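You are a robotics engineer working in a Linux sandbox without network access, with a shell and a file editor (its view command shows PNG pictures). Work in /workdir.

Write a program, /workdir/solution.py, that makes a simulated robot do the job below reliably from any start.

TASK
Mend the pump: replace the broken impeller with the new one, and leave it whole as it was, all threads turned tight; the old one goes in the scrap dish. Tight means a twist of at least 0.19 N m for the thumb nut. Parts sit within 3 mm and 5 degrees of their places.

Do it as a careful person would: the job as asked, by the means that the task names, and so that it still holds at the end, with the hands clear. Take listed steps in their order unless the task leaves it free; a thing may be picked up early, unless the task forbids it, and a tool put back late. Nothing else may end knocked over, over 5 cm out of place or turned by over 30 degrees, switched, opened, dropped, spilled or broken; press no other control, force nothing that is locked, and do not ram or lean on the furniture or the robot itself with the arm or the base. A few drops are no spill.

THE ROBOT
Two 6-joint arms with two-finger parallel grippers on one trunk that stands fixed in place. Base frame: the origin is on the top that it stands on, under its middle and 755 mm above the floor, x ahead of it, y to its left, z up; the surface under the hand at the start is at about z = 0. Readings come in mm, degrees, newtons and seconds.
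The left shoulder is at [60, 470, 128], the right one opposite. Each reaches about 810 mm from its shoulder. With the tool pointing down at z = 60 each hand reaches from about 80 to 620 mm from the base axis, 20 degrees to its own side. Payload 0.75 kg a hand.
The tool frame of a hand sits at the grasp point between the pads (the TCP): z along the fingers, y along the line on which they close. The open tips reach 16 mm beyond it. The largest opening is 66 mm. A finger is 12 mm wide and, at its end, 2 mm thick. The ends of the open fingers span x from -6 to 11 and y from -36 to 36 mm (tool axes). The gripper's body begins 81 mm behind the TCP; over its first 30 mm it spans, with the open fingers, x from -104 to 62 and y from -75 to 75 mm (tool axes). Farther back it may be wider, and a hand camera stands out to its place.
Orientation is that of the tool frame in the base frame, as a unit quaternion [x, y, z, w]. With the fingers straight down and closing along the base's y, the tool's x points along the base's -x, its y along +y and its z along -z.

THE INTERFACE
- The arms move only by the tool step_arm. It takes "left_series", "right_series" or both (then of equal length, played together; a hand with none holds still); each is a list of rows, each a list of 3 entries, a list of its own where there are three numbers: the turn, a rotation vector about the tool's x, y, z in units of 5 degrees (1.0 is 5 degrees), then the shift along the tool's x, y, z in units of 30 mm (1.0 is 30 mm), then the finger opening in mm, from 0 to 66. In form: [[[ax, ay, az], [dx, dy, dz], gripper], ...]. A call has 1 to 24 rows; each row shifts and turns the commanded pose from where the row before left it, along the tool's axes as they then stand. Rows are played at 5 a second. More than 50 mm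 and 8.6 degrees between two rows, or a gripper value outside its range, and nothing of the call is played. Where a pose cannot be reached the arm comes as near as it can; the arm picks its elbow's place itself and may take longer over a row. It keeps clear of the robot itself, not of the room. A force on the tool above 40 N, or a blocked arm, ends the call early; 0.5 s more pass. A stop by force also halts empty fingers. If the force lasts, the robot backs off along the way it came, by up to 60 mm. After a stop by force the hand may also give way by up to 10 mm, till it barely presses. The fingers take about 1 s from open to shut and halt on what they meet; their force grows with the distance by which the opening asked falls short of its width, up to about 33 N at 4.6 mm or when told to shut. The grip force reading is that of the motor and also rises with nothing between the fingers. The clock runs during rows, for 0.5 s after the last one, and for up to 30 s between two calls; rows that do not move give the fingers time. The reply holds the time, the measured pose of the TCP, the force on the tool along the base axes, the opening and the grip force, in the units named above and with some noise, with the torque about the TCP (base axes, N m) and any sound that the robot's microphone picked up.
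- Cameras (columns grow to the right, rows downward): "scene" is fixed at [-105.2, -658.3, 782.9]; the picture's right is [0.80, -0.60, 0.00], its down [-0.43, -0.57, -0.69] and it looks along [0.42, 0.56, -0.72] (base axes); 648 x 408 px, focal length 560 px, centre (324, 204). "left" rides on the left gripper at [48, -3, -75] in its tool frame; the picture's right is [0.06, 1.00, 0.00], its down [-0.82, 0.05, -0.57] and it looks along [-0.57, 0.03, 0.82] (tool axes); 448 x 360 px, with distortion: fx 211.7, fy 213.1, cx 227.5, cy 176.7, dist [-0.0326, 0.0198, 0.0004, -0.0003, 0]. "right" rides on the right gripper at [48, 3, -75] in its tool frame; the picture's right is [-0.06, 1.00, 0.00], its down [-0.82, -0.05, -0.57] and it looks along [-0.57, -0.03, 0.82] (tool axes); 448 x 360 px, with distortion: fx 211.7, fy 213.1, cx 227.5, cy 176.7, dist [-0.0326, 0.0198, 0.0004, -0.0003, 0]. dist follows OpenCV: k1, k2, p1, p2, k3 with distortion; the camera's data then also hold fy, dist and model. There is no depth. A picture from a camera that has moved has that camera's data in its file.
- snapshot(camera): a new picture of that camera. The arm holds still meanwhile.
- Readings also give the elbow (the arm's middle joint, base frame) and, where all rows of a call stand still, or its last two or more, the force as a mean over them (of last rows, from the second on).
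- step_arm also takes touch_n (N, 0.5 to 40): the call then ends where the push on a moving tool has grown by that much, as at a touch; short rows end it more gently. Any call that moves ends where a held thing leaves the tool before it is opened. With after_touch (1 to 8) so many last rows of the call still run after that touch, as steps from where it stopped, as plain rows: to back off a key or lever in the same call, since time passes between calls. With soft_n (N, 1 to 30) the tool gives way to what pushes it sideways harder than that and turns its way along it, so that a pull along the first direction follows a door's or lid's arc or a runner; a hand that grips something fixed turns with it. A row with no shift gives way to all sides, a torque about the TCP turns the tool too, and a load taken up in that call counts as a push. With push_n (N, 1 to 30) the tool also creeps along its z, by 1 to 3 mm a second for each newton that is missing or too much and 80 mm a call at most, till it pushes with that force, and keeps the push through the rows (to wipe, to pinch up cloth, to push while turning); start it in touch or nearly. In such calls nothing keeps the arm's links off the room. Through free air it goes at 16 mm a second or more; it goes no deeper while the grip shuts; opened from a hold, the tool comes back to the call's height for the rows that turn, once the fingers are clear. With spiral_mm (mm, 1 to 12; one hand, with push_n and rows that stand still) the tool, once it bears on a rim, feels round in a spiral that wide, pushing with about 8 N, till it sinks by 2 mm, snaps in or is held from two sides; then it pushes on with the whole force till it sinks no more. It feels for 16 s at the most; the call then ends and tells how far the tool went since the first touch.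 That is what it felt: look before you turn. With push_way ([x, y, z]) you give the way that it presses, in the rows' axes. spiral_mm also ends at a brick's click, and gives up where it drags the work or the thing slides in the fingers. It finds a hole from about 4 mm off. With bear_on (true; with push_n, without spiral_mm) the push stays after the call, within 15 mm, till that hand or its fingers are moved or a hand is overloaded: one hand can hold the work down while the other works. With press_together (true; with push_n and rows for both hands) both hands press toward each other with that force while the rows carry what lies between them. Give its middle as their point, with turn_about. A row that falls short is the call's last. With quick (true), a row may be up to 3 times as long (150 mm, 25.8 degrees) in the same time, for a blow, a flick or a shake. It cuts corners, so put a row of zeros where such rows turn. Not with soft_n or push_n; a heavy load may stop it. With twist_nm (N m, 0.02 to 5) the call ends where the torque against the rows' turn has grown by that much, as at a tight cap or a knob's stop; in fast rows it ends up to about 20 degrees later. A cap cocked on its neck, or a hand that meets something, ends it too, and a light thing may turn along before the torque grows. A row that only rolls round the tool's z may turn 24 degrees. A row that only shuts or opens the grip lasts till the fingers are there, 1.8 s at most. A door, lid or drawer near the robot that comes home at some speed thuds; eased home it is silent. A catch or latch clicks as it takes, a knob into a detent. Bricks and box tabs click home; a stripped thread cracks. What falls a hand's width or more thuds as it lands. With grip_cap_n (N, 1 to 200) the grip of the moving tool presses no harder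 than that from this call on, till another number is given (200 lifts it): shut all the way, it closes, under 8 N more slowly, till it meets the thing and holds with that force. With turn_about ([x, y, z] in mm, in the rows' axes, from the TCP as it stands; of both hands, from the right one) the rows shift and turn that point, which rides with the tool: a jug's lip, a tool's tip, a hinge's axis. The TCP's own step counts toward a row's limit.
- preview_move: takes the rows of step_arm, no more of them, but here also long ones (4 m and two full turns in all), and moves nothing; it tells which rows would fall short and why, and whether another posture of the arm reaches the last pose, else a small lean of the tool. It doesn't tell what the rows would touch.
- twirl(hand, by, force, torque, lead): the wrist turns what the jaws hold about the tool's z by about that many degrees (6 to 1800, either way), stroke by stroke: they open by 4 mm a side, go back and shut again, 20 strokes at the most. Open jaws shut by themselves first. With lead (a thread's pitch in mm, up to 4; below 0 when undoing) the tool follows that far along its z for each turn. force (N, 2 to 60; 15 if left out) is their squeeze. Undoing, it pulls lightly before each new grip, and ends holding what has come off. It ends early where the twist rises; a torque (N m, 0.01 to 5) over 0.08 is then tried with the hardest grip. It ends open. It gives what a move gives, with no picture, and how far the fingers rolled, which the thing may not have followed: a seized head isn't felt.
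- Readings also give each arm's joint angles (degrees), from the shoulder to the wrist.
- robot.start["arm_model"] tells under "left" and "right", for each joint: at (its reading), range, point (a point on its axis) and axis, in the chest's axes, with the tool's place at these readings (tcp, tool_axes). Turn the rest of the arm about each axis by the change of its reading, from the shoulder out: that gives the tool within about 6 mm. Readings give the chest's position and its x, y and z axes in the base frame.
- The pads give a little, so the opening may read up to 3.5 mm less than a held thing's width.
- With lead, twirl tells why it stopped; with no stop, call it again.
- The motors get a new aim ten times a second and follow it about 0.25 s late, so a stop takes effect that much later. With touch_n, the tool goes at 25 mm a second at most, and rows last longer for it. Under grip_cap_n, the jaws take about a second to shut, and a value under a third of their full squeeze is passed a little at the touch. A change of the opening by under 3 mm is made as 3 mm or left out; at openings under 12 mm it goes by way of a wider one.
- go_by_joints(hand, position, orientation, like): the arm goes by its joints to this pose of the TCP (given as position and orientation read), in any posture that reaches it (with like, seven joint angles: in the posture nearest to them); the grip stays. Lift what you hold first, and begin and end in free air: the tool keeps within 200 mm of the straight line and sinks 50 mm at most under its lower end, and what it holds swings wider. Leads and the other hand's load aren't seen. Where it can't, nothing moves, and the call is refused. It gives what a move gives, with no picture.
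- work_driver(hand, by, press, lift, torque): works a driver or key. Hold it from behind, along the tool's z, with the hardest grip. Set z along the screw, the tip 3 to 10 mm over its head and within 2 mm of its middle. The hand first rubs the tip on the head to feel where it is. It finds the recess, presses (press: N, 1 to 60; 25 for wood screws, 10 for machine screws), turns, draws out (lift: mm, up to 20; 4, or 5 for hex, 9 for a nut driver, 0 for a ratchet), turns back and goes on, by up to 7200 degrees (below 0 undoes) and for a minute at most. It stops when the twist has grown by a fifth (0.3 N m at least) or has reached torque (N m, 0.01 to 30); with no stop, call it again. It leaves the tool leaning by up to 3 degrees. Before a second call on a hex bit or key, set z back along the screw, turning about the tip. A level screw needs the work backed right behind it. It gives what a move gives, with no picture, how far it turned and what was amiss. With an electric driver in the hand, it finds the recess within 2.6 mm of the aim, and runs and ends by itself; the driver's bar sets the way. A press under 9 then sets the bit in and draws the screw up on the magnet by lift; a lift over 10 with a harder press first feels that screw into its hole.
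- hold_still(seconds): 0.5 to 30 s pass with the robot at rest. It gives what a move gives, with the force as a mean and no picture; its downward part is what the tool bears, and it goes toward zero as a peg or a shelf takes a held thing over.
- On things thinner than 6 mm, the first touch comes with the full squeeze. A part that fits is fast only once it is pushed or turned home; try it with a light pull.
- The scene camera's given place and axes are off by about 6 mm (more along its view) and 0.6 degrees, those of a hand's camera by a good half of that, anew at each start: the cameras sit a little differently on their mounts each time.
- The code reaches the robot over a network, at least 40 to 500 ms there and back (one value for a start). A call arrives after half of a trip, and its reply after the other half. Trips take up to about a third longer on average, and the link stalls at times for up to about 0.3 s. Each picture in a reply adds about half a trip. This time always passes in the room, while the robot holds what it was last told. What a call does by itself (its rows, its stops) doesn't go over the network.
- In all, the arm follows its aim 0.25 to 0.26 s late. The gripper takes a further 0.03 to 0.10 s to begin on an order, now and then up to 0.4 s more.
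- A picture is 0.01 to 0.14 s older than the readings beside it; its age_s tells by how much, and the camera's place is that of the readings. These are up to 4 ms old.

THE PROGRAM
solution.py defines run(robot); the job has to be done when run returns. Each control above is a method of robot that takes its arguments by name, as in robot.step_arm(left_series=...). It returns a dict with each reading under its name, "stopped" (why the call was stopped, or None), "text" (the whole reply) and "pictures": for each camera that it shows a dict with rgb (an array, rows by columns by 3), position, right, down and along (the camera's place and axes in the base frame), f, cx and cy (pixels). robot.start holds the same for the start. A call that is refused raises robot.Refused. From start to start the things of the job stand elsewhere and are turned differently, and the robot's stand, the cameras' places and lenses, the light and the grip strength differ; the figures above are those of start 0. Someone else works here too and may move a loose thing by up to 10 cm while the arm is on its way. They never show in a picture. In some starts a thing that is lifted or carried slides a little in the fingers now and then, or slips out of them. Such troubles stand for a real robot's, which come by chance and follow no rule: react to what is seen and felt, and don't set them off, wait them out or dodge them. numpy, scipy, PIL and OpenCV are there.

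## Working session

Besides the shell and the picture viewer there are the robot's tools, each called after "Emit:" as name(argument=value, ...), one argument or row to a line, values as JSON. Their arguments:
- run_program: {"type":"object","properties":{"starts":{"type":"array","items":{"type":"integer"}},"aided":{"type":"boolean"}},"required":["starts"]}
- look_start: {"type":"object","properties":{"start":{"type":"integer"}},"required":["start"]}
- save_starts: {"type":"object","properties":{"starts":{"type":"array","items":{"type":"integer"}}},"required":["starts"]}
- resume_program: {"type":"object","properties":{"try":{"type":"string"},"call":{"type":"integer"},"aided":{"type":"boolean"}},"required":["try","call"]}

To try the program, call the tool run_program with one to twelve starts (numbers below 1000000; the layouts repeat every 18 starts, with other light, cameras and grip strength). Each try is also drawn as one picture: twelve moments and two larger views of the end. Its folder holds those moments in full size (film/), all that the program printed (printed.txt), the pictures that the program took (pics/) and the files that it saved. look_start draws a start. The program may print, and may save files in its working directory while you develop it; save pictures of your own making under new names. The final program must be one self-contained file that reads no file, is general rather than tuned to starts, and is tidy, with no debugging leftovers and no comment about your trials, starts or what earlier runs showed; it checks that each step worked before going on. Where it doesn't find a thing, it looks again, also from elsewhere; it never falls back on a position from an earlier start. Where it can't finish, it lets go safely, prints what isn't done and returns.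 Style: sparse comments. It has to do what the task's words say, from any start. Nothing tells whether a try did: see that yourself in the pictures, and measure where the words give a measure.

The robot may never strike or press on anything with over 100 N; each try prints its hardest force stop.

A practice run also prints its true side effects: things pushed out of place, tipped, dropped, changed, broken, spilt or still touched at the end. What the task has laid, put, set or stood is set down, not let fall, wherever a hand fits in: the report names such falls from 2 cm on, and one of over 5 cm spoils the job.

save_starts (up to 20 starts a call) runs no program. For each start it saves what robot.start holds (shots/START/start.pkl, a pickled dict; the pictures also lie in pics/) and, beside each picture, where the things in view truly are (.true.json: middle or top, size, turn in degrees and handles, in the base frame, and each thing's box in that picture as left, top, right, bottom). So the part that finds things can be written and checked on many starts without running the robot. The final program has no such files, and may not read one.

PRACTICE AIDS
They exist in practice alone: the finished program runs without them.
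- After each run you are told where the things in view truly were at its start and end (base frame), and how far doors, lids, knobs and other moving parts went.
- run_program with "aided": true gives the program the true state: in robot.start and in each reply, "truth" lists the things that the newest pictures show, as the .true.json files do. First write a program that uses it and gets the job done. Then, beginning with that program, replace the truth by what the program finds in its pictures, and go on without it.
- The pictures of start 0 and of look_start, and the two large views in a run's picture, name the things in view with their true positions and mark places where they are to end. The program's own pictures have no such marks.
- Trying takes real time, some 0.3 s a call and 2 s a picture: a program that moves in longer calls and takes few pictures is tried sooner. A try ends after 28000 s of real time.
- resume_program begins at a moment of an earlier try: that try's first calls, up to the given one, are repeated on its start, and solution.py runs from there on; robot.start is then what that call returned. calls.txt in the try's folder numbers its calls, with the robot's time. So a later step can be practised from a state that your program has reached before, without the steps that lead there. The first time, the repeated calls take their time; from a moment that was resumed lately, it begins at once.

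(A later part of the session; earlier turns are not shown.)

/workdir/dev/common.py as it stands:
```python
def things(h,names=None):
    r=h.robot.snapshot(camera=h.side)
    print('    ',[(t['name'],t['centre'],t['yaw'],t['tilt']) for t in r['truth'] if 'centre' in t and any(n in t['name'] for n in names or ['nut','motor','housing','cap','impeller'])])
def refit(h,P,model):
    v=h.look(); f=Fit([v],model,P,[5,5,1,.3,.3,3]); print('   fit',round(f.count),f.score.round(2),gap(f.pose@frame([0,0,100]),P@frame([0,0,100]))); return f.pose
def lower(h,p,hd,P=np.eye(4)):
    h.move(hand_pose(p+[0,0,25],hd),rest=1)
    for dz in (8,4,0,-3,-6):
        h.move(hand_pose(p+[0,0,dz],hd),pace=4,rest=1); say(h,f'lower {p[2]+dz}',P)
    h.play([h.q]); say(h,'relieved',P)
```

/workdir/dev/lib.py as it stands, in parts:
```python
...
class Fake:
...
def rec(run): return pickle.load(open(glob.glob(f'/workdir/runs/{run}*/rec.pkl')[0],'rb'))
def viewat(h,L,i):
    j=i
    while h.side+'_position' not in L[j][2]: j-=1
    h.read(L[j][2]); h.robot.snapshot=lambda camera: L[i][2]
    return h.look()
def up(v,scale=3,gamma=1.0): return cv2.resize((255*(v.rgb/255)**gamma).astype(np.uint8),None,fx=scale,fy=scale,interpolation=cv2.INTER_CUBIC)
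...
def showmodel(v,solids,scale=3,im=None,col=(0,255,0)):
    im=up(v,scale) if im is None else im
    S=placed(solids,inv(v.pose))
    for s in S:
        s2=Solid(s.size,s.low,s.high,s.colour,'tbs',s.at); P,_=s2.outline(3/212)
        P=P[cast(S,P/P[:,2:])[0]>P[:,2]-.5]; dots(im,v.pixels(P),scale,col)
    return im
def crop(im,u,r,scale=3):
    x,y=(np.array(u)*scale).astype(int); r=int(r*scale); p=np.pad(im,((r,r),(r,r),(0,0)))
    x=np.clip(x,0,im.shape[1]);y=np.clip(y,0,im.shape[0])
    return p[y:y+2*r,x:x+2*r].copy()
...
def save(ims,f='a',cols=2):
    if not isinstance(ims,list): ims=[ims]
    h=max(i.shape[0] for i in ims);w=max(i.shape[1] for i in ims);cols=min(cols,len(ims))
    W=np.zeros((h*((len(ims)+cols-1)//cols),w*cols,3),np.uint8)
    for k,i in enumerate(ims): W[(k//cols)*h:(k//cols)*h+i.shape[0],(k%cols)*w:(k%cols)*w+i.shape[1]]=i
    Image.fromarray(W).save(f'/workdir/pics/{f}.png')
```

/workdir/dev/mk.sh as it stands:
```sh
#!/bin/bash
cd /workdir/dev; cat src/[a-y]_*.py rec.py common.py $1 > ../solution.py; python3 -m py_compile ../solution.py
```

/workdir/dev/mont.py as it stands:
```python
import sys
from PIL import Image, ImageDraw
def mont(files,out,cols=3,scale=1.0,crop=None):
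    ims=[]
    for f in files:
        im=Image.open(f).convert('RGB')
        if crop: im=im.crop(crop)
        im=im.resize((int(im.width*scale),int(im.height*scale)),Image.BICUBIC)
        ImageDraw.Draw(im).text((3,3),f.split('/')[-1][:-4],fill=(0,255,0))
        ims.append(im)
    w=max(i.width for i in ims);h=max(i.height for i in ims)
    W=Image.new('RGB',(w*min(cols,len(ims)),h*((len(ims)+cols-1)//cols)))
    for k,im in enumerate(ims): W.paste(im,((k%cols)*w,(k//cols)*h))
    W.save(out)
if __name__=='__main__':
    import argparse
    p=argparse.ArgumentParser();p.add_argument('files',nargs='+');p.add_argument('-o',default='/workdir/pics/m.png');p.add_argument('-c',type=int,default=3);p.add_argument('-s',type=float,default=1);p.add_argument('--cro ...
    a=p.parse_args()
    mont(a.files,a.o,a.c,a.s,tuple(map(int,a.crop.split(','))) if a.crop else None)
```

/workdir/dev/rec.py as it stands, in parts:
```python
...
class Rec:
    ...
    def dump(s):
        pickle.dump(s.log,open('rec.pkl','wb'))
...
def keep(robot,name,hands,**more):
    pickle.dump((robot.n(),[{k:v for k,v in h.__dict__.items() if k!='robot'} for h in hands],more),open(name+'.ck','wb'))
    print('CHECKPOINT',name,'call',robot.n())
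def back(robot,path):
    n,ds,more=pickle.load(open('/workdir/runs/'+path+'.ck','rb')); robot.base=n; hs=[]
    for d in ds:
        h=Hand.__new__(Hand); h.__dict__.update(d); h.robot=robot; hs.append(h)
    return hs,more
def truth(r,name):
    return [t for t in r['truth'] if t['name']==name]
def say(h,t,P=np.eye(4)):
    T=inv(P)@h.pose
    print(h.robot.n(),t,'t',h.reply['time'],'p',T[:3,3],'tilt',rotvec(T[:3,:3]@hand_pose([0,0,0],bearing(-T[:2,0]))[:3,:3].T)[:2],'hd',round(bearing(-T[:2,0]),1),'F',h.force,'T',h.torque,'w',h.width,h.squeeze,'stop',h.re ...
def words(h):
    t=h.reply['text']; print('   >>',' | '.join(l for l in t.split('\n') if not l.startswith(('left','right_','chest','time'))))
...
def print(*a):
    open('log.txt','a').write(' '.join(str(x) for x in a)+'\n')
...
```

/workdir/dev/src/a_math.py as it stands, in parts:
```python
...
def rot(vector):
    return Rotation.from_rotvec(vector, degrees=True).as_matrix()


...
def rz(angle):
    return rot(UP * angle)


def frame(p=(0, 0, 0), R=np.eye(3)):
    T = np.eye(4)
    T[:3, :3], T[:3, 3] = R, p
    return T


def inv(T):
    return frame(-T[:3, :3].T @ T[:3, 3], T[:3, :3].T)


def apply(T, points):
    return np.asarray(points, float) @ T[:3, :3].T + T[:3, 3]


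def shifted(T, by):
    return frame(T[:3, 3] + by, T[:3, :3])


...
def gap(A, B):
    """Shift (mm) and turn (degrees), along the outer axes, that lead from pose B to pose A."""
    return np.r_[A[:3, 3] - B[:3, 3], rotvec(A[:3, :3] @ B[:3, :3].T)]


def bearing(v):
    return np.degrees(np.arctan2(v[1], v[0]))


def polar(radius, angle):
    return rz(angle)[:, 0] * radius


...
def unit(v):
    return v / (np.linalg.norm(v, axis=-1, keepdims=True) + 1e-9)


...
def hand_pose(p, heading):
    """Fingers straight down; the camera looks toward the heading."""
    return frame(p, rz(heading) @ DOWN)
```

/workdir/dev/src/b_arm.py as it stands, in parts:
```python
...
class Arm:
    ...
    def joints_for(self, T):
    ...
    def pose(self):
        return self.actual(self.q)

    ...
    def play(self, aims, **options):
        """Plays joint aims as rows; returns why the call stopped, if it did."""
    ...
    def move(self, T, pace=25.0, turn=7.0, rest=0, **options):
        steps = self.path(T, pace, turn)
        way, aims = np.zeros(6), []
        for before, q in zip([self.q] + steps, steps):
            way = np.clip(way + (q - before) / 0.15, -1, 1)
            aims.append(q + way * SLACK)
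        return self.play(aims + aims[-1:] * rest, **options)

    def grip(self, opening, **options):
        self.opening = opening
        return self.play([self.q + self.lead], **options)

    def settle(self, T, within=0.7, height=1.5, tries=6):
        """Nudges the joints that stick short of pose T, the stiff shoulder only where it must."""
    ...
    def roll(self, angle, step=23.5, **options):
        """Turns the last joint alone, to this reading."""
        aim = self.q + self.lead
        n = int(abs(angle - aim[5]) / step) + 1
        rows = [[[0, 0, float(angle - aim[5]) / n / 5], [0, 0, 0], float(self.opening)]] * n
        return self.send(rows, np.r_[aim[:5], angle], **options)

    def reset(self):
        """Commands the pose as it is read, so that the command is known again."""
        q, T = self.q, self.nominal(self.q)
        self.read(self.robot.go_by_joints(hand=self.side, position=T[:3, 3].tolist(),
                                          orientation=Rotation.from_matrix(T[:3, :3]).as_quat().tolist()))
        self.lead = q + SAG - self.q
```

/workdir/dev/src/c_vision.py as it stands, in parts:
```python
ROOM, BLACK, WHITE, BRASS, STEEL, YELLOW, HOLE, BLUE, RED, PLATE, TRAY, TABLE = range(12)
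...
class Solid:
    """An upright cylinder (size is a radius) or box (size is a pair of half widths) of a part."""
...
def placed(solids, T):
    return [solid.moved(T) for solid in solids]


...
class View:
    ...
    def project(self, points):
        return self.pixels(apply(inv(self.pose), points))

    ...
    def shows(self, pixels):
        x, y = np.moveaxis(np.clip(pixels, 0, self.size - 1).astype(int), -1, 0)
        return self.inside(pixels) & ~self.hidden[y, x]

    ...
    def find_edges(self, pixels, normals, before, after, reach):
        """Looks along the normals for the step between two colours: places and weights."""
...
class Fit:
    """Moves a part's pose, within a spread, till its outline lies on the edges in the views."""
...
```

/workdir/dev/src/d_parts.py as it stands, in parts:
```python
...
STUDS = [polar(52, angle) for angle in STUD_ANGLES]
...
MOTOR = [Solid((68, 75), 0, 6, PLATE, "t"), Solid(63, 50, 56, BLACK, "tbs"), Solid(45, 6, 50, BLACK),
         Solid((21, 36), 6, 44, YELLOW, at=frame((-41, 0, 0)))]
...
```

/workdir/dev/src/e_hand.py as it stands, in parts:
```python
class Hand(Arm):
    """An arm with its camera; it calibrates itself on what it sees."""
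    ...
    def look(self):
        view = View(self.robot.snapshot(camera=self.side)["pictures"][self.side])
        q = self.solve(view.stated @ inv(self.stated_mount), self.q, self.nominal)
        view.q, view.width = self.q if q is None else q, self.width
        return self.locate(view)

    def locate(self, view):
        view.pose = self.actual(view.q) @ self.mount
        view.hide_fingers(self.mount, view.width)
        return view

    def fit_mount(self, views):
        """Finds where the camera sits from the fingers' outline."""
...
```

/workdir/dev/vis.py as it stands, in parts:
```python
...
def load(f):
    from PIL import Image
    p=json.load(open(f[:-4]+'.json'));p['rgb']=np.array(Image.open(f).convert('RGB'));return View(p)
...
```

View /workdir/pics/m.png

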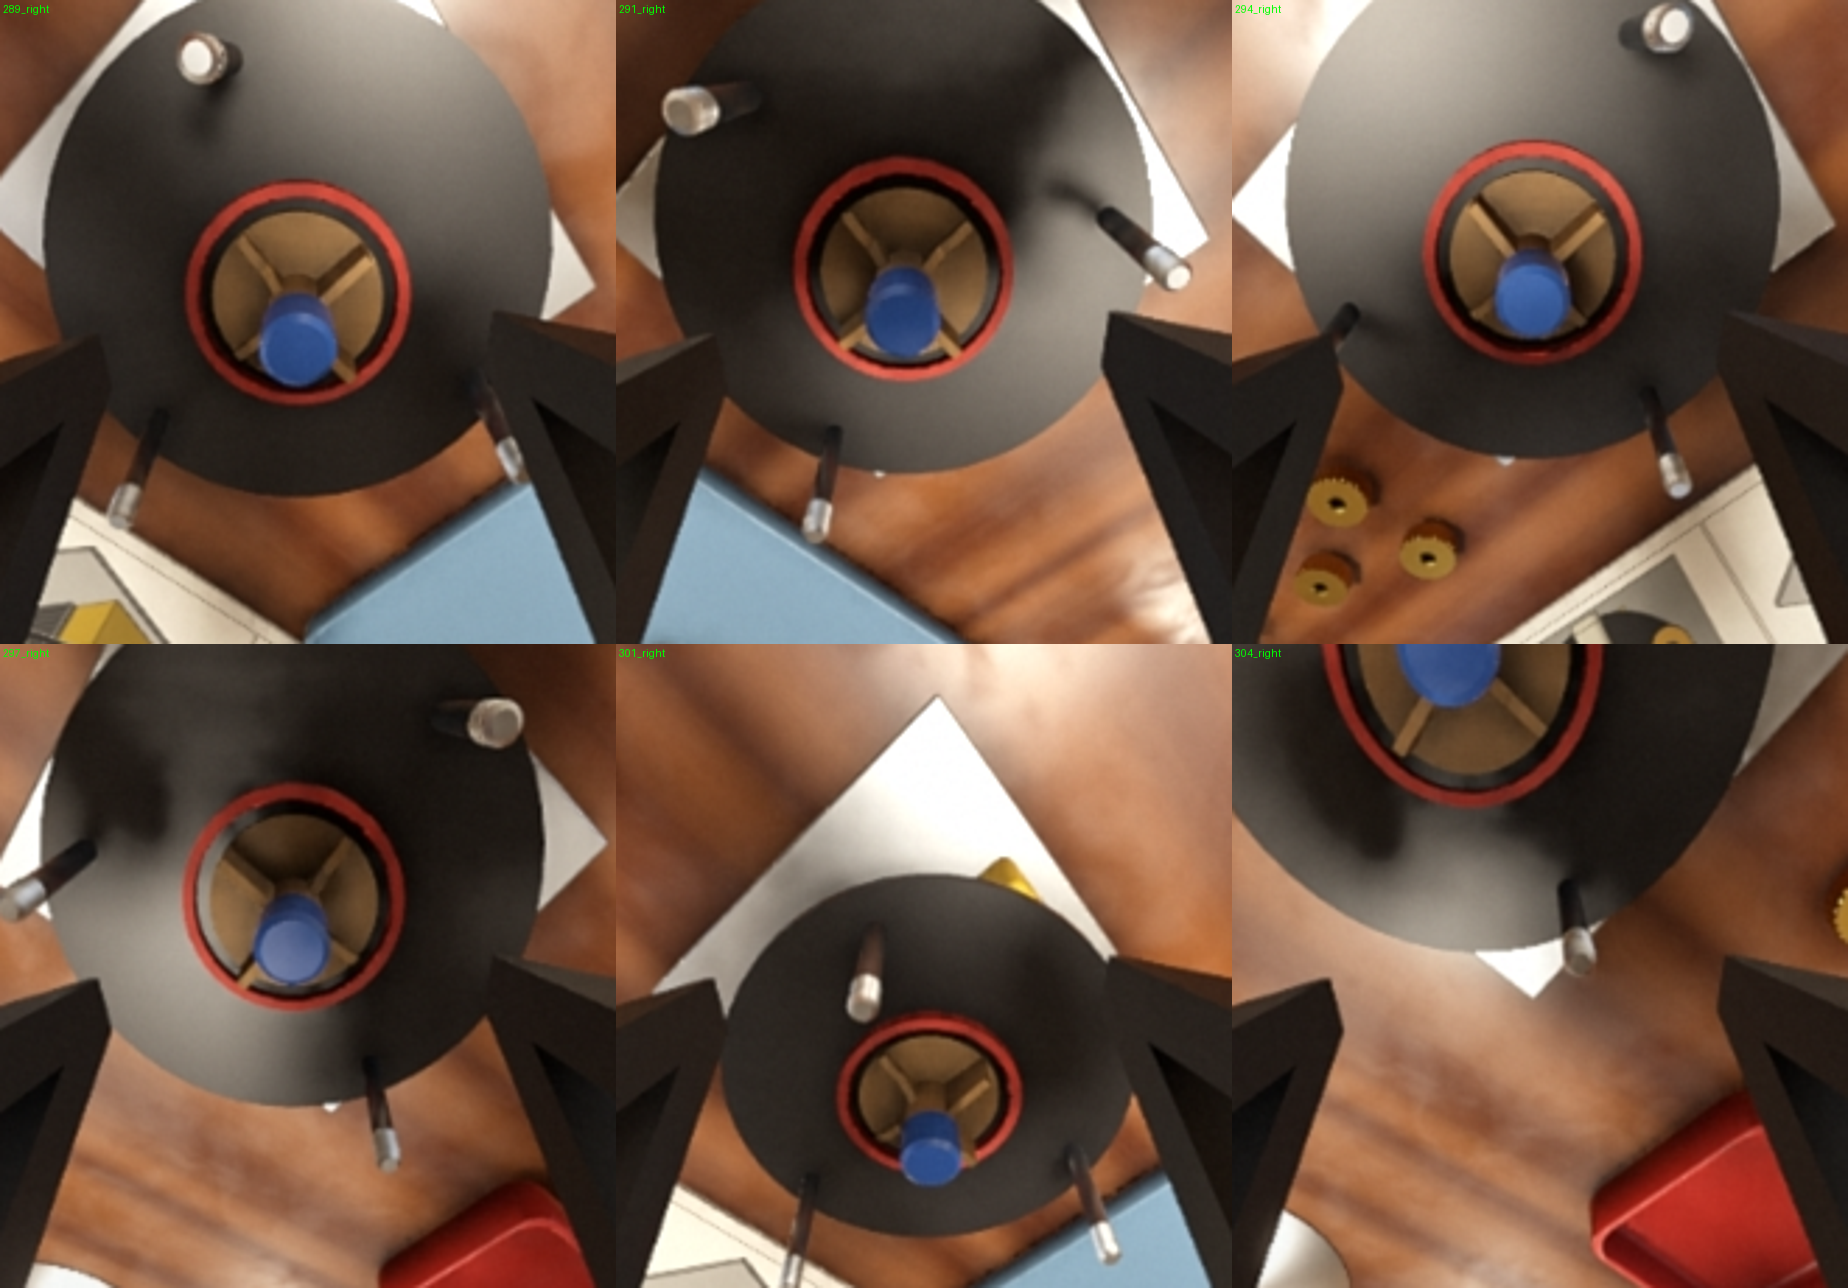

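```bash
cd /workdir/dev; cat > exp6.py <<'E'
def main(robot):
    (h,),m=back(robot,'010_start7/seen'); P=m['P']; c=P[:3,3]; hd=bearing(P[:2,0])
    h.opening=30
    h.move(hand_pose(c+[0,0,140],hd),rest=1); 
    T=hand_pose(c+[0,0,95],hd); h.move(T,pace=5,rest=1); print(h.settle(T)); h.look()
    h.grip(0); say(h,'shut',P); h.look()
    q0=h.q
    for dz in (3,6,9,12,15,20,25,40):
        h.play([h.joints_for(shifted(T,[0,0,dz]))]*2); say(h,f'lift {dz}',P); words(h)
        if dz in(9,15,25): things(h,['motor','cap','broken'])
    things(h,['motor','cap','broken'])
    keep(robot,'capoff',[h],P=P)
    spot=(470,-330)
    h.move(hand_pose(c+[0,0,150],hd))
    h.move(hand_pose([*spot,150],hd)); h.look()
    lower(h,np.array([*spot,20.]),hd); h.look(); h.grip(35); say(h,'let go')
    h.move(hand_pose([*spot,60],hd),pace=10,rest=1); things(h); h.opening=66
    h.move(hand_pose([*spot,160],hd))
    sw=bearing(c[:2]-h.shoulder[:2])
    for d,hd in (((0,0,135),0),((0,0,135),90),((0,0,135),-90),((50,0,135),0),((-70,0,135),0)):
        h.move(hand_pose(c+rz(sw)@d,sw+hd),rest=1); h.look()
    keep(robot,'imp',[h],P=P)
E
./mk.sh exp6.py
```

```text
(no output)
```

Emit:
resume_program(
  try="010_start7",
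  call=263,
  aided=true,
)

```text
start 7: the program ran to its end; ended at 495 s after 49 calls; force stops 0; side effects: none; picture: runs/011_start7/film.png
truly, at the start (base frame, mm): drain pump motor middle [360.0, -110.0, 52.0], turned -94.0 degrees; new impeller middle [291.0, 144.0, 16.0], turned -151.0 degrees; pump housing middle [358.0, -110.0, 90.0], turned -94.0 degrees; thumb nut middle [412.0, -114.0, 104.0], turned -94.0 degrees; thumb nut middle [342.0, -61.0, 104.0], turned -94.0 degrees; thumb nut middle [335.0, -155.0, 104.0], turned -94.0 degrees; pump scrap top [249.0, -330.0, 4.0], turned -99.0 degrees; scrap dish middle [249.0, -330.0, 15.0], turned -99.0 degrees; large fountain tier middle [60.0, -140.0, 16.0], turned -81.0 degrees; drain pump leaflet middle [595.0, -100.0, 133.0], turned -90.0 degrees
truly, at the end (base frame, mm): drain pump motor middle [353.0, -136.0, 52.0], turned -93.0 degrees; new impeller middle [291.0, 144.0, 16.0], turned -151.0 degrees; pump housing middle [402.0, -410.0, 34.0], turned -95.0 degrees; shaft cap middle [451.0, -321.0, 7.0], turned -93.0 degrees; thumb nut middle [402.0, -300.0, 8.0], turned -80.0 degrees; thumb nut middle [426.0, -249.0, 8.0], turned -79.0 degrees; thumb nut middle [379.0, -251.0, 8.0], turned -80.0 degrees; broken impeller middle [352.0, -136.0, 66.0], turned -106.0 degrees; pump scrap top [249.0, -330.0, 4.0], turned -99.0 degrees; scrap dish middle [249.0, -330.0, 15.0], turned -99.0 degrees; large fountain tier middle [60.0, -140.0, 16.0], turned -81.0 degrees; drain pump leaflet middle [595.0, -100.0, 133.0], turned -90.0 degrees; pump spares tray middle [325.0, 150.0, 8.0], turned -90.0 degrees; sparkling water jug middle [635.0, -460.0, 65.0], turned 0.0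 degrees
```

```bash
cd /workdir; cat runs/011_start7/log.txt | cut -c1-260 ; cd runs/011_start7/pics; python3 /workdir/dev/mont.py $(ls *right.png | tail -14 | sed -n '2p;3p;6p;7p;10,14p') -c 3 -s 2.4 --crop 120,10,340,220
```

```text
[-0.57  1.42  1.71 -0.3   0.32  0.52]
273 shut t 451.6 p [-0.05 -0.79 93.65] tilt [ 0.38 -0.11] hd -0.5 F [-3.3 -1.9 -0.2] T [ 0.18 -0.11 -0.04] w 14.9 33.2 stop None
275 lift 3 t 452.6 p [-0.36 -1.63 93.69] tilt [ 0.03 -0.01] hd -0.4 F [-0.3 -0.1 -0.3] T [ 0.36 -0.33 -0.03] w 14.9 33.6 stop None
   >> right joints allow a turn about the tool's z of: [120.0, -230.0]
276 lift 6 t 453.6 p [-1.75 -3.61 93.81] tilt [-0.57  0.42] hd -0.5 F [-6.3 -5.3 -3.9] T [ 0.45 -0.28 -0.02] w 14.9 33.7 stop None
   >> right joints allow a turn about the tool's z of: [120.0, -230.0]
277 lift 9 t 454.5 p [-2.41 -4.91 93.82] tilt [-0.81  0.64] hd -0.5 F [-6.1 -5.  -6.5] T [ 0.39 -0.21 -0.07] w 14.9 32.9 stop None
   >> right joints allow a turn about the tool's z of: [120.0, -230.0]
     [('drain pump motor', [356.0, -117.0, 52.0], -94.0, 0), ('shaft cap', [356.0, -117.0, 83.0], -94.0, 1), ('broken impeller', [356.0, -116.0, 66.0], -95.0, 0)]
279 lift 12 t 455.6 p [-3.88 -6.16 94.38] tilt [-1.39  0.96] hd -0.5 F [-13.3 -13.4  -9.7] T [ 0.35 -0.17 -0.05] w 14.9 32.9 stop None
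   >> right joints allow a turn about the tool's z of: [120.0, -230.0]
280 lift 15 t 456.6 p [-4.08 -6.18 94.78] tilt [-1.39  0.96] hd -0.5 F [-11.7 -12.2 -11.2] T [ 0.27 -0.19 -0.08] w 14.9 32.7 stop None
   >> right joints allow a turn about the tool's z of: [120.0, -230.0]
     [('drain pump motor', [354.0, -119.0, 52.0], -94.0, 1), ('shaft cap', [354.0, -118.0, 84.0], -93.0, 1), ('broken impeller', [354.0, -118.0, 67.0], -94.0, 1)]
282 lift 20 t 457.6 p [-4.1  -6.74 97.25] tilt [-1.76  1.27] hd -0.5 F [-10.6 -12.2 -17.7] T [ 0.25 -0.18 -0.07] w 14.9 32.7 stop None
   >> right joints allow a turn about the tool's z of: [120.0, -230.0]
283 lift 25 t 458.6 p [ -4.15  -6.95 100.  ] tilt [-2.    1.37] hd -0.5 F [ -9.8 -10.7 -18.2] T [ 0.24 -0.11 -0.03] w 14.9 33.1 stop None
   >> right joints allow a turn about the tool's z of: [120.0, -230.0]
     [('drain pump motor', [354.0, -120.0, 58.0], -94.0, 2), ('shaft cap', [354.0, -119.0, 90.0], -93.0, 2), ('broken impeller', [354.0, -119.0, 73.0], -94.0, 2)]
285 lift 40 t 459.6 p [ -4.03  -6.51 109.79] tilt [-2.48  1.92] hd -0.8 F [ -5.7  -6.9 -20.4] T [ 0.26 -0.15 -0.01] w 14.9 33.2 stop None
   >> right joints allow a turn about the tool's z of: [120.0, -230.0]
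     [('drain pump motor', [353.0, -120.0, 68.0], -94.0, 2), ('shaft cap', [354.0, -119.0, 99.0], -93.0, 3), ('broken impeller', [354.0, -119.0, 82.0], -94.0, 2)]
CHECKPOINT capoff call 286
291 lower 28.0 t 466.7 p [ 469.84 -330.88   25.15] tilt [-0.03 -0.15] hd -6.0 F [-2.   0.   4.1] T [-0.02  0.37 -0.01] w 14.9 33.3 stop None
292 lower 24.0 t 467.7 p [ 469.3  -331.09   21.66] tilt [-0.01  0.08] hd -6.0 F [-1.  -0.8  4.4] T [-0.02  0.05  0.01] w 14.9 33.4 stop None
293 lower 20.0 t 468.6 p [ 470.17 -330.69   17.98] tilt [-0.11 -0.02] hd -6.0 F [2.8 0.8 7.6] T [-0.18  0.33  0.08] w 14.9 32.9 stop None
294 lower 17.0 t 469.6 p [ 470.04 -330.9    17.98] tilt [ 0.21 -0.72] hd -5.8 F [11.6  4.7 12.7] T [-0.22  0.26  0.1 ] w 14.9 32.6 stop None
295 lower 14.0 t 470.8 p [ 470.04 -330.87   18.01] tilt [ 0.22 -0.84] hd -6.2 F [ 3.9  0.9 13.4] T [-0.06  0.21  0.08] w 14.9 32.8 stop None
296 relieved t 471.5 p [ 469.31 -331.57   17.77] tilt [ 0.44 -1.08] hd -6.5 F [14.6  6.5  5.6] T [-0.2   0.2   0.11] w 14.9 33.4 stop None
298 let go t 472.8 p [ 467.94 -330.36   17.29] tilt [ 0.35 -1.07] hd -6.1 F [8.1 4.2 2.1] T [0.03 0.02 0.  ] w 34.4 0.0 stop None
     [('drain pump motor', [353.0, -136.0, 52.0], -94.0, 0), ('new impeller', [291.0, 144.0, 16.0], -151.0, 0), ('pump housing', [402.0, -410.0, 34.0], -95.0, 0), ('shaft cap', [451.0, -321.0, 7.0], -93.0, 0), ('thumb nut', [402.0, -300.0, 8.0], -80.0, 0), ('t
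CHECKPOINT imp call 312
..........
```

View /workdir/pics/m.png

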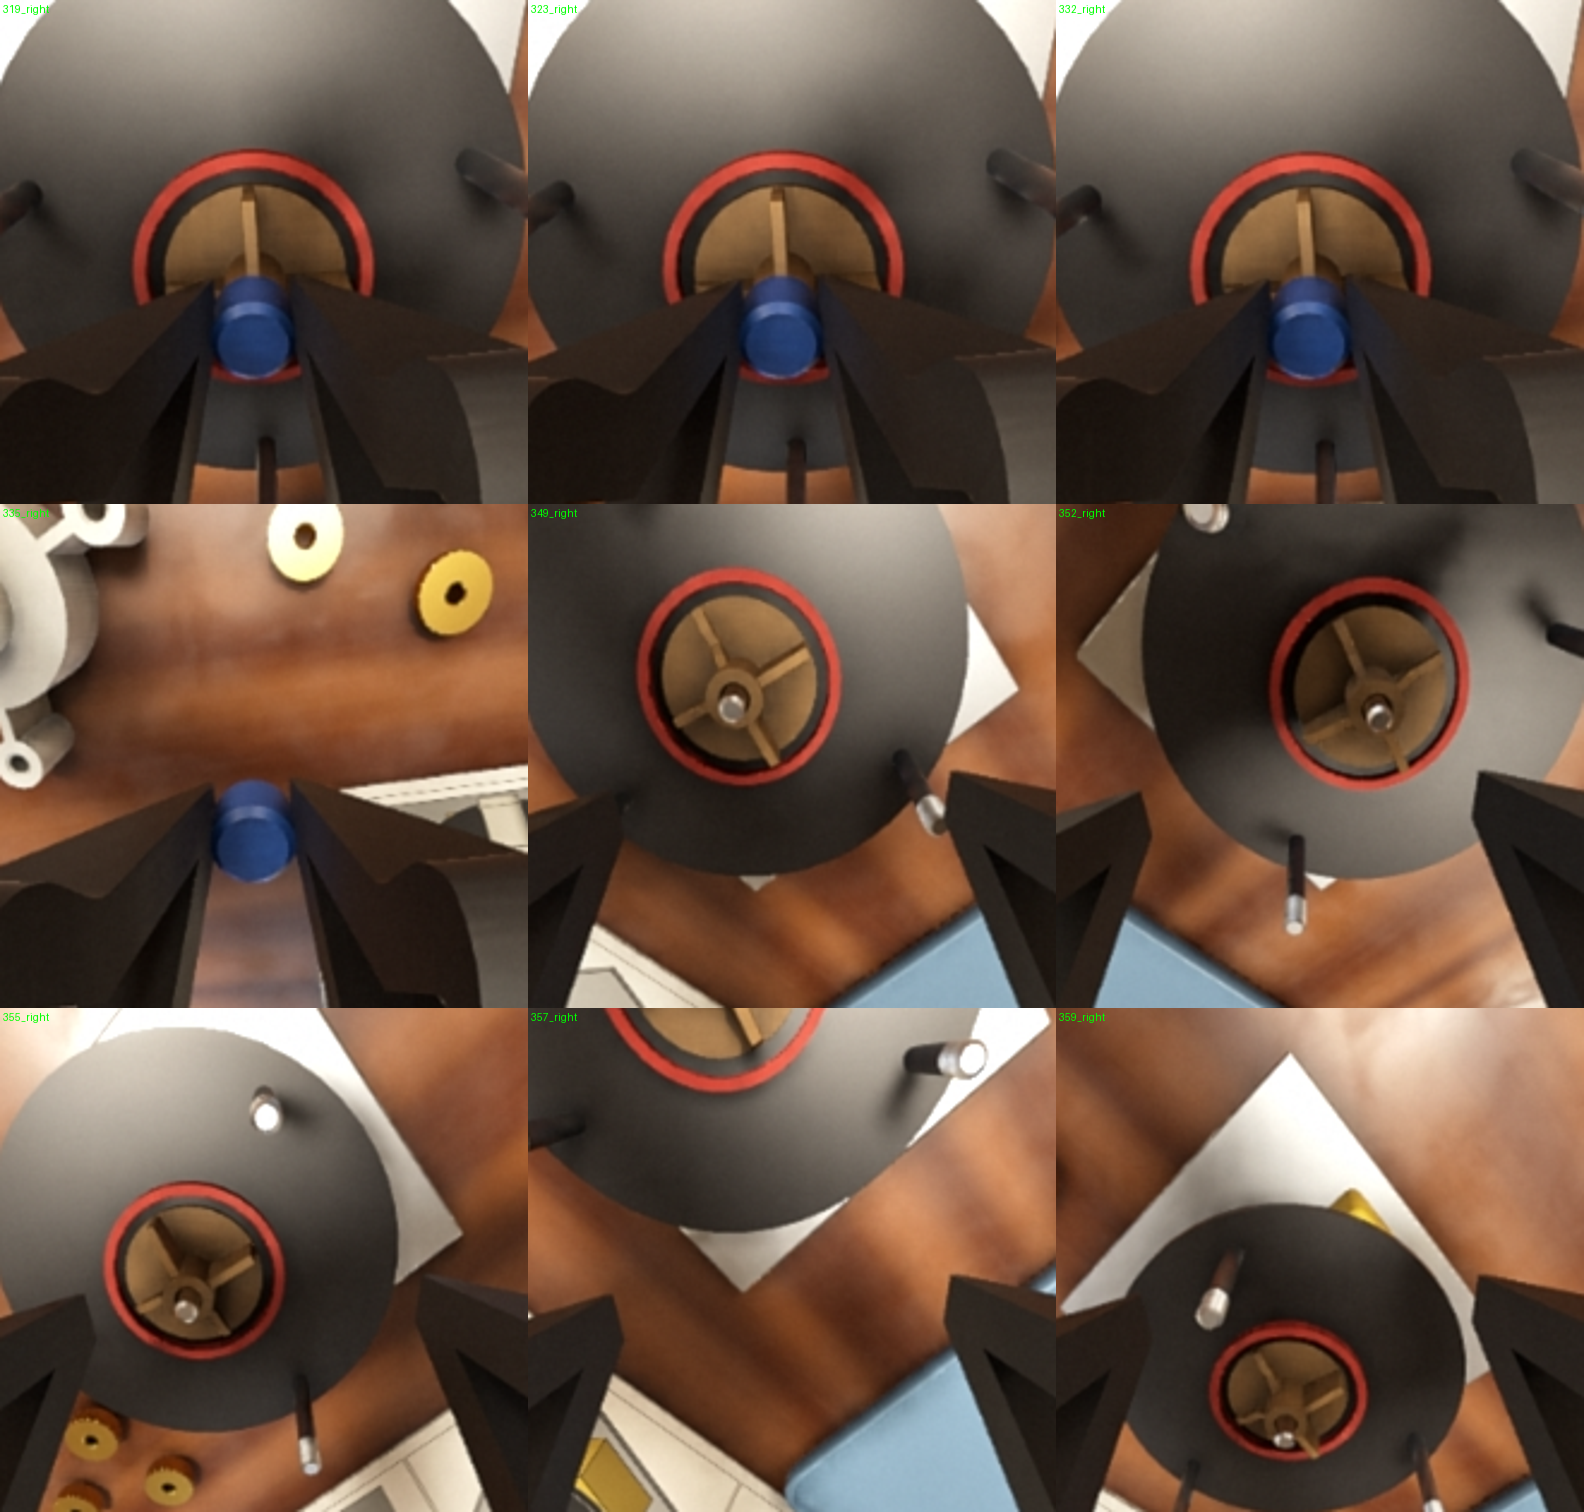

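```bash
cd /workdir/dev; cat > exp7.py <<'E'
def main(robot):
    (h,),m=back(robot,'010_start7/seen'); P=m['P']; c=P[:3,3]; hd=bearing(P[:2,0])
    h.opening=30
    h.move(hand_pose(c+[0,0,140],hd),rest=1); 
    T=hand_pose(c+[0,0,95],hd); h.move(T,pace=5,rest=1); print(h.settle(T))
    h.grip(0); say(h,'shut',P)
    for dz in (4,8,11,14,17):
        h.play([h.joints_for(shifted(T,[0,0,dz]))]*2); say(h,f'lift {dz}',P)
        a=h.q[5]
        for b in (-90,0,-90,0): h.roll(a+b)
        say(h,'twisted',P); things(h,['motor','cap','broken'])
E
./mk.sh exp7.py
```

```text
(no output)
```

Emit:
resume_program(
  try="010_start7",
  call=263,
  aided=true,
)

```text
start 7: the program ran to its end; ended at 484 s after 39 calls; force stops 0; side effects: pump keeper is still touched; picture: runs/012_start7/film.png
truly, at the start (base frame, mm): drain pump motor middle [360.0, -110.0, 52.0], turned -94.0 degrees; new impeller middle [291.0, 144.0, 16.0], turned -151.0 degrees; pump housing middle [358.0, -110.0, 90.0], turned -94.0 degrees; thumb nut middle [412.0, -114.0, 104.0], turned -94.0 degrees; thumb nut middle [342.0, -61.0, 104.0], turned -94.0 degrees; thumb nut middle [335.0, -155.0, 104.0], turned -94.0 degrees; pump scrap top [249.0, -330.0, 4.0], turned -99.0 degrees; scrap dish middle [249.0, -330.0, 15.0], turned -99.0 degrees; large fountain tier middle [60.0, -140.0, 16.0], turned -81.0 degrees; drain pump leaflet middle [595.0, -100.0, 133.0], turned -90.0 degrees
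truly, at the end (base frame, mm): drain pump motor middle [355.0, -118.0, 52.0], turned -51.0 degrees; new impeller middle [291.0, 144.0, 16.0], turned -151.0 degrees; pump housing middle [402.0, -410.0, 34.0], turned -95.0 degrees; shaft cap middle [355.0, -117.0, 84.0], turned -117.0 degrees; thumb nut middle [402.0, -300.0, 8.0], turned -80.0 degrees; thumb nut middle [379.0, -251.0, 8.0], turned -80.0 degrees; broken impeller middle [354.0, -117.0, 67.0], turned -51.0 degrees; pump scrap top [249.0, -330.0, 4.0], turned -99.0 degrees; drain pump leaflet middle [595.0, -100.0, 133.0], turned -90.0 degrees; scrap dish middle [249.0, -330.0, 15.0], turned -99.0 degrees; pump spares tray middle [325.0, 150.0, 8.0], turned -90.0 degrees; large fountain tier middle [60.0, -140.0, 16.0], turned -81.0 degrees; sparkling water jug middle [635.0, -460.0, 65.0], turned 0.0 degrees
```

```bash
cd /workdir; cat runs/012_start7/log.txt | cut -c1-260
```

```text
[-1.77  0.76  0.85 -0.41  0.79  0.73]
272 shut t 451.2 p [ 2.37  0.   93.99] tilt [ 0.65 -0.79] hd -0.7 F [7.2 9.4 0.6] T [-0.24  0.26  0.06] w 14.9 32.9 stop None
273 lift 4 t 452.2 p [ 0.84 -1.53 93.99] tilt [ 0.37 -0.23] hd -0.4 F [ 2.1  2.8 -0.5] T [ 0.24 -0.44 -0.05] w 14.9 33.5 stop None
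277 twisted t 457.6 p [-3.39 -3.3  94.22] tilt [-0.59  0.41] hd 0.3 F [-0.9 -1.   0.7] T [-0.13  0.13  0.04] w 13.9 33.1 stop None
     [('drain pump motor', [355.0, -115.0, 52.0], -93.0, 0), ('shaft cap', [355.0, -115.0, 83.0], -115.0, 0), ('broken impeller', [355.0, -115.0, 66.0], -93.0, 0)]
279 lift 8 t 458.7 p [-3.3  -3.22 94.18] tilt [-0.57  0.53] hd -0.2 F [-6.5 -7.1 -9.3] T [ 0.35 -0.26  0.02] w 13.9 32.7 stop None
283 twisted t 464.1 p [-3.3  -4.98 94.78] tilt [-0.95  0.74] hd 0.1 F [-2.1 -3.9 -3.6] T [-0.05  0.3   0.02] w 13.9 33.3 stop None
     [('drain pump motor', [355.0, -117.0, 52.0], -89.0, 0), ('shaft cap', [355.0, -117.0, 83.0], -115.0, 1), ('broken impeller', [355.0, -117.0, 66.0], -89.0, 0)]
285 lift 11 t 465.2 p [-3.2  -5.   94.84] tilt [-1.04  0.86] hd -0.6 F [-8.2 -8.2 -9.7] T [ 0.43 -0.14 -0.01] w 13.9 32.7 stop None
289 twisted t 470.8 p [-3.37 -5.22 95.48] tilt [-1.3   0.95] hd -0.2 F [ -8.1  -7.4 -10.8] T [0.11 0.03 0.05] w 13.9 33.3 stop None
     [('drain pump motor', [355.0, -117.0, 52.0], -75.0, 0), ('shaft cap', [355.0, -117.0, 83.0], -115.0, 1), ('broken impeller', [355.0, -117.0, 66.0], -75.0, 0)]
291 lift 14 t 471.9 p [-3.27 -5.22 95.49] tilt [-1.16  0.97] hd -0.7 F [ -4.8  -4.5 -10.2] T [ 0.22 -0.21 -0.01] w 13.9 33.4 stop None
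295 twisted t 477.3 p [-2.54 -6.3  96.04] tilt [-1.43  1.06] hd -0.2 F [ 0.  -1.4 -7.2] T [-0.2   0.31  0.06] w 13.9 32.7 stop None
     [('drain pump motor', [356.0, -119.0, 52.0], -44.0, 0), ('shaft cap', [356.0, -119.0, 83.0], -115.0, 1), ('broken impeller', [356.0, -118.0, 66.0], -44.0, 0)]
297 lift 17 t 478.4 p [-2.88 -6.85 96.59] tilt [-1.63  1.17] hd -0.8 F [-10.5 -12.5 -15.4] T [ 0.3  -0.21 -0.14] w 13.9 33.0 stop None
301 twisted t 483.8 p [-3.86 -5.13 96.92] tilt [-1.45  1.39] hd -0.1 F [ -5.8  -6.  -12. ] T [0.14 0.04 0.05] w 13.9 33.3 stop None
     [('drain pump motor', [355.0, -118.0, 52.0], -51.0, 0), ('shaft cap', [355.0, -117.0, 84.0], -117.0, 1), ('broken impeller', [354.0, -117.0, 67.0], -51.0, 0)]
..........
```

```bash
cd /workdir/dev; cat >> lib.py <<'E'
def ck(path):
    n,ds,more=pickle.load(open('/workdir/runs/'+path+'.ck','rb')); hs=[]
    for d in ds:
        h=Hand.__new__(Hand); h.__dict__.update(d); h.robot=Fake(None); hs.append(h)
    return hs,more
def snaps(L): return [i for i,x in enumerate(L) if x[0]=='snapshot']
E
cat > t14.py <<'E'
from lib import *
(h,),m=ck('011_start7/imp'); P=m['P']; L=rec('011'); S=snaps(L)[-5:]
vs=[viewat(h,L,i) for i in S]
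M=MOTOR+[Solid(27.6,56,56.5,RED,'t'),Solid(24.4,56.5,56.51,BLACK,'t')]+[Solid(3,56,102,STEEL,'',frame(s)) for s in STUDS]
P=P@frame((-4,-25,0),rz(1))
f=Fit(vs,M,P,[10,10,1,.3,.3,5],reaches=(16,12,8,5,3,2,2)); print(f.count,f.score,gap(f.pose,P)); P=f.pose
ims=[]
for v in (vs[0],vs[1],vs[2],vs[4]):
    f=Fit([v],M,P,[2,2,2,1,1,1],reaches=(3,2,2)); print(f.count,f.score,gap(f.pose@frame([0,0,60]),P@frame([0,0,60]))); Q=f.pose
    I=Q@frame((0,0,56),rz(-13))
    im=up(v,8,0.7)
    showmodel(v,placed(M[4:],Q)+placed([Solid(21,0,2,0),Solid(6,2,20,0),Solid((21,1.2),2,14,0),Solid((1.2,21),2,14,0),Solid(3,20,30,0)],I),8,im)
    ims.append(crop(im,v.project(apply(Q,[0,0,66])),50,8))
save(ims)
pickle.dump((vs,P),open('t14.pkl','wb'))
E
python3 t14.py
```

```text
1223.1195362218912 0.7182146425260665 [ 0.09  0.22 -0.02 -0.14  0.13 -0.3 ]
235.46278779171888 0.6632754585682222 [ 0.1  -0.07  0.04  0.04 -0.04  0.13]
256.17093527317047 0.749037822436171 [-0.1   0.13  0.34 -0.   -0.36 -0.15]
256.10343584973486 0.6450968157424052 [ 0.11 -0.29  0.64 -0.07  0.09  0.01]
299.5368150560754 0.7451164553633717 [-0.56  0.01 -0.38  0.2   0.08  0.39]
```

View /workdir/pics/a.png

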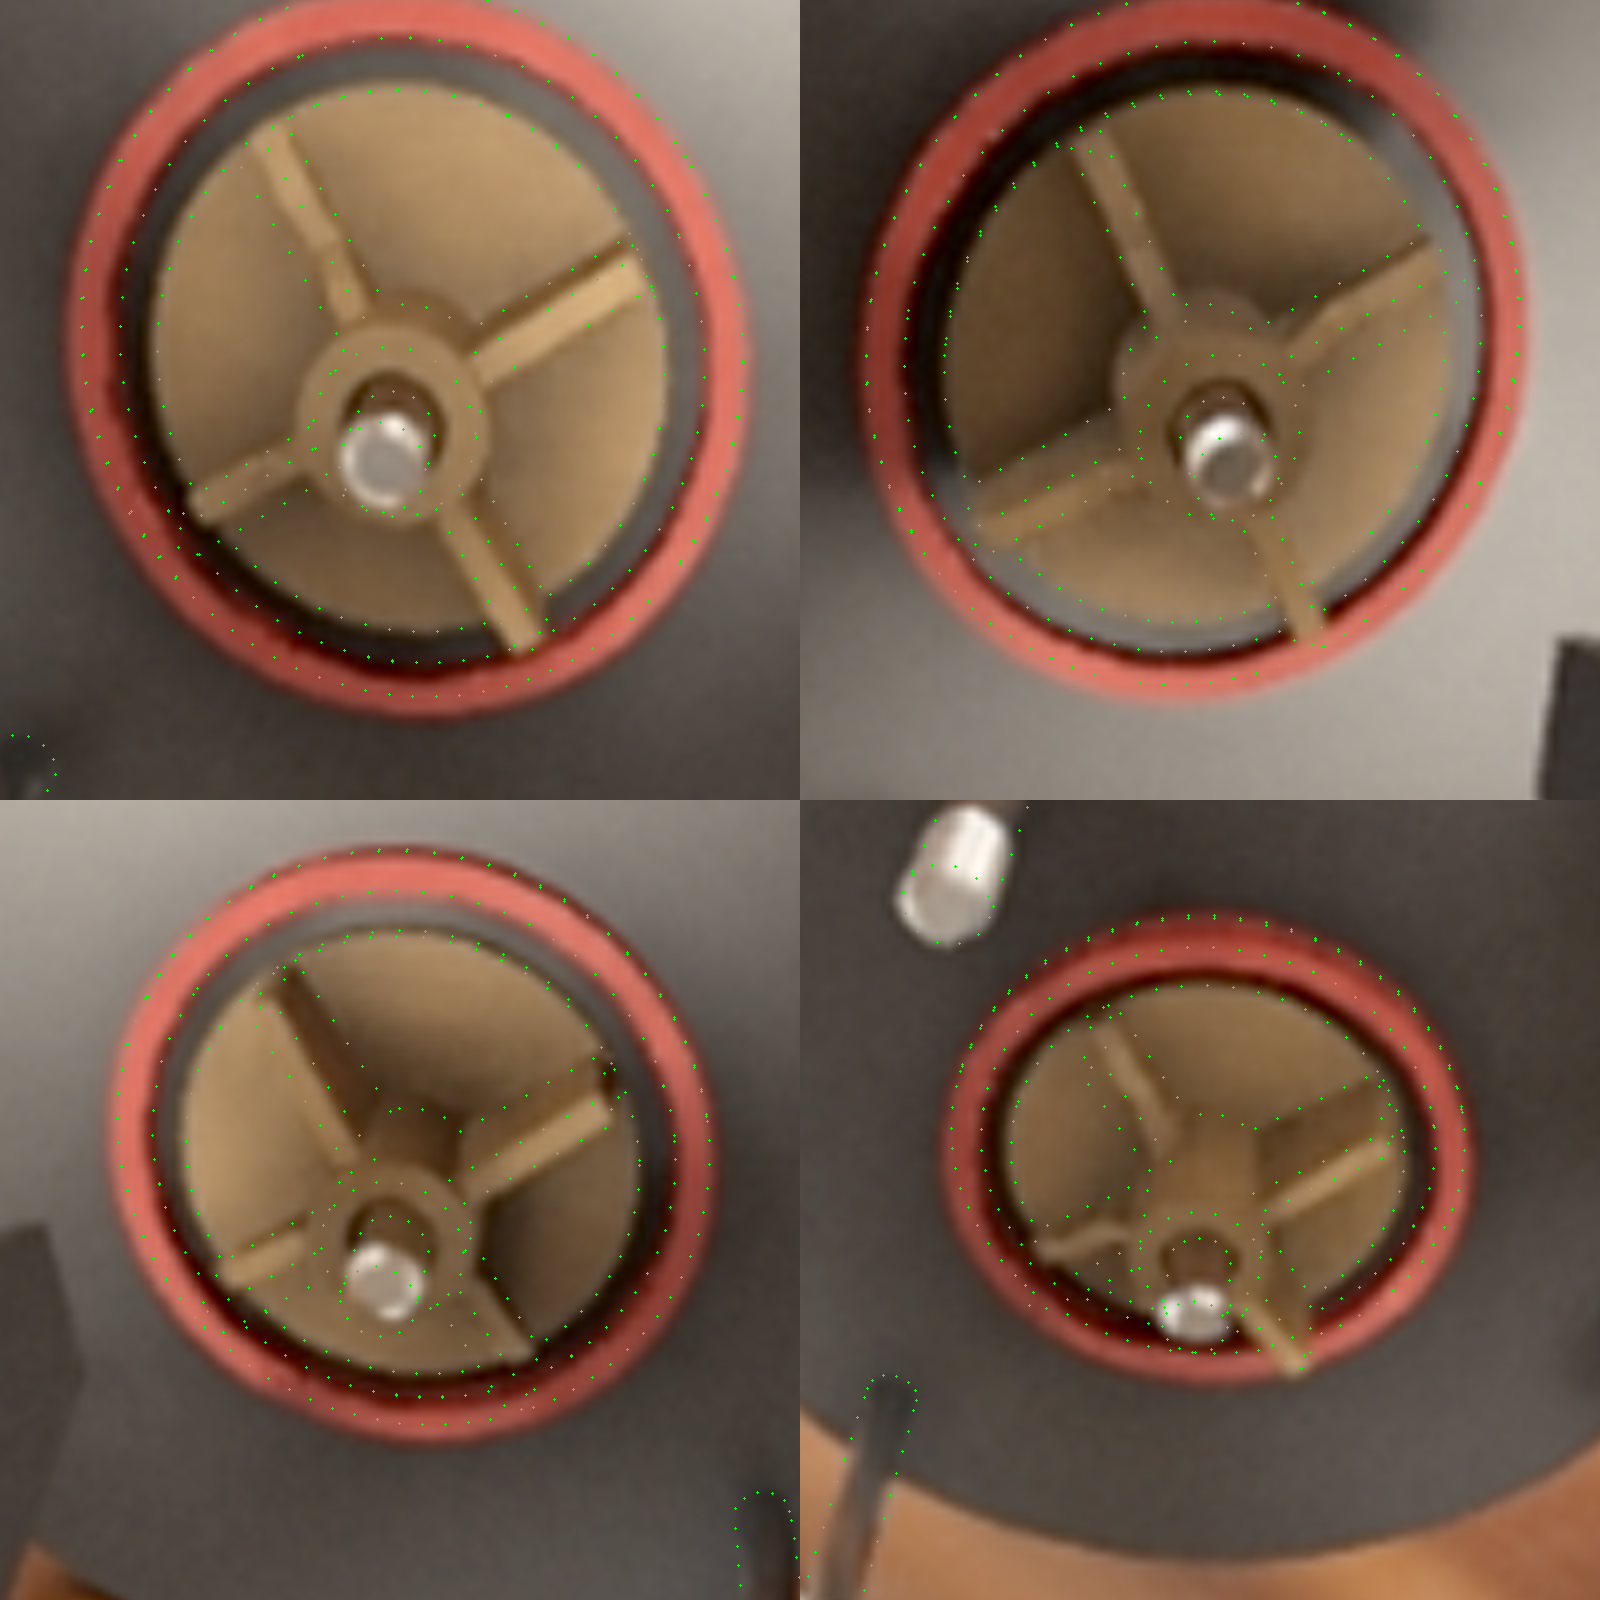

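```bash
cd /workdir/dev; cat >> lib.py <<'E'
def circle(vs,Ps,r,z,cin,cout,c=(0,0),reach=3,sel=None,fixz=False):
    """fit radius and height of a circle edge; sel(view,normal3d,eye)->mask"""
    for it in range(4):
        F=[]
        for v,P in zip(vs,Ps):
            a=np.linspace(0,2*np.pi,90,endpoint=False); n3=np.c_[np.cos(a),np.sin(a),0*a]; X=n3*r+[*c,z]
            u=v.project(apply(P,X)); nn=unit(v.project(apply(P,X+.1*n3))-u); t=unit(np.roll(u,1,0)-np.roll(u,-1,0)); n=t[:,::-1]*[1,-1]; n*=np.sign((n*nn).sum(1))[:,None]
            eye=apply(inv(P),v.pose[:3,3]); facing=((eye-X)*n3).sum(1)>0
            f,w=v.find_edges(u,n,np.full(90,cin),np.full(90,cout),reach if it<2 else 2)
            w=w*v.shows(u)*({None:1,'near':facing,'far':~facing}[sel]); F.append((v,P,n3,n,f,w))
        res=lambda x: np.concatenate([((v.project(apply(P,n3*x[0]+[*c,x[1]]))-f)*n).sum(1)*w for v,P,n3,n,f,w in F]+[[(x[1]-z)*(100 if fixz else 0)]])
        s=least_squares(res,[r,z],loss='cauchy',f_scale=.4); r,z=s.x
    return np.round([r,z,np.abs(s.fun[s.fun!=0]).mean(),sum(f[5].sum() for f in F)],2)
E
cat > t15.py <<'E'
from lib import *
vs,P=pickle.load(open('t14.pkl','rb')); Ps=[P]*5
print('flange',circle(vs,Ps,63,56,BLACK,TABLE,sel='far'))
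print('ring out far',circle(vs,Ps,28,59,RED,BLACK,sel='far'),'near',circle(vs,Ps,28,56,RED,BLACK,sel='near'))
print('ring in near',circle(vs,Ps,25,59,BLACK,RED,sel='near'),'far',circle(vs,Ps,25,56,BLACK,RED,sel='far'))
print('disc',circle(vs,Ps,21,58,BRASS,BLACK,sel='far'),circle(vs,Ps,21,56,BRASS,BLACK,sel='near'))
print('hole',circle(vs,Ps,3.7,76,HOLE,BRASS,sel='near',reach=2))
print('shaft',circle(vs,Ps,2.5,84,PLATE,HOLE,sel='far',reach=2))
E
python3 t15.py
cat > exp8.py <<'E'
def main(robot):
    h=Hand(robot,'left'); h.reset(); t=truth(robot.start,'drain pump motor')[0]
    P=frame([*t['centre'][:2],0],rz(t['yaw']+90)); c=P[:3,3]
    N=np.array(truth(robot.start,'new impeller')[0]['centre'])*[1,1,0]
    sw=bearing(N[:2]-h.shoulder[:2])
    views=[h.locate(h.look())]
    h.move(hand_pose(N+[0,0,200],sw),rest=1); h.grip(30); views.append(h.look()); h.grip(66);views.append(h.look())
    print('mount',h.fit_mount(views),gap(h.mount,h.stated_mount))
    keep(robot,'l',[h],P=P)
    for d,hd in (((0,0,120),0),((0,0,80),90),((0,0,80),-90),((0,0,70),0),((-30,0,70),0),((-60,0,70),0),((-30,0,70),150),((0,0,70),-150)):
        h.move(hand_pose(N+rz(sw)@d,sw+hd),rest=1); h.look()
    h.move(hand_pose(N+[0,0,200],sw),rest=1)
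    sw=bearing(c[:2]-h.shoulder[:2])
    for lean,back_,up_ in ((20,120,200),(35,100,170),(55,100,150),(55,70,130)):
        T=frame(c+polar(-back_,sw)+[0,0,up_],rot(polar(lean,sw-90))@hand_pose([0,0,0],sw+180)[:3,:3])
        print(T[:3,2],h.joints_for(T))
        T=frame(c+polar(-back_,sw)+[0,0,up_],rot(polar(lean,sw-90))@hand_pose([0,0,0],sw)[:3,:3])
        print(T[:3,0],T[:3,2],h.joints_for(T))
E
./mk.sh exp8.py
```

```text
flange [ 63.38  54.98   0.26 213.04]
ring out far [ 27.52  60.66   0.21 289.  ] near [ 27.38  56.39   0.46 106.  ]
ring in near [ 24.6   60.06   0.35 128.  ] far [ 24.72  59.68   0.34 265.93]
disc [ 21.12  58.68   0.41 227.53] [ 20.94  56.83   0.65 137.53]
hole [  3.84  74.59   0.97 141.93]
shaft [  3.19  83.22   0.34 179.07]
```

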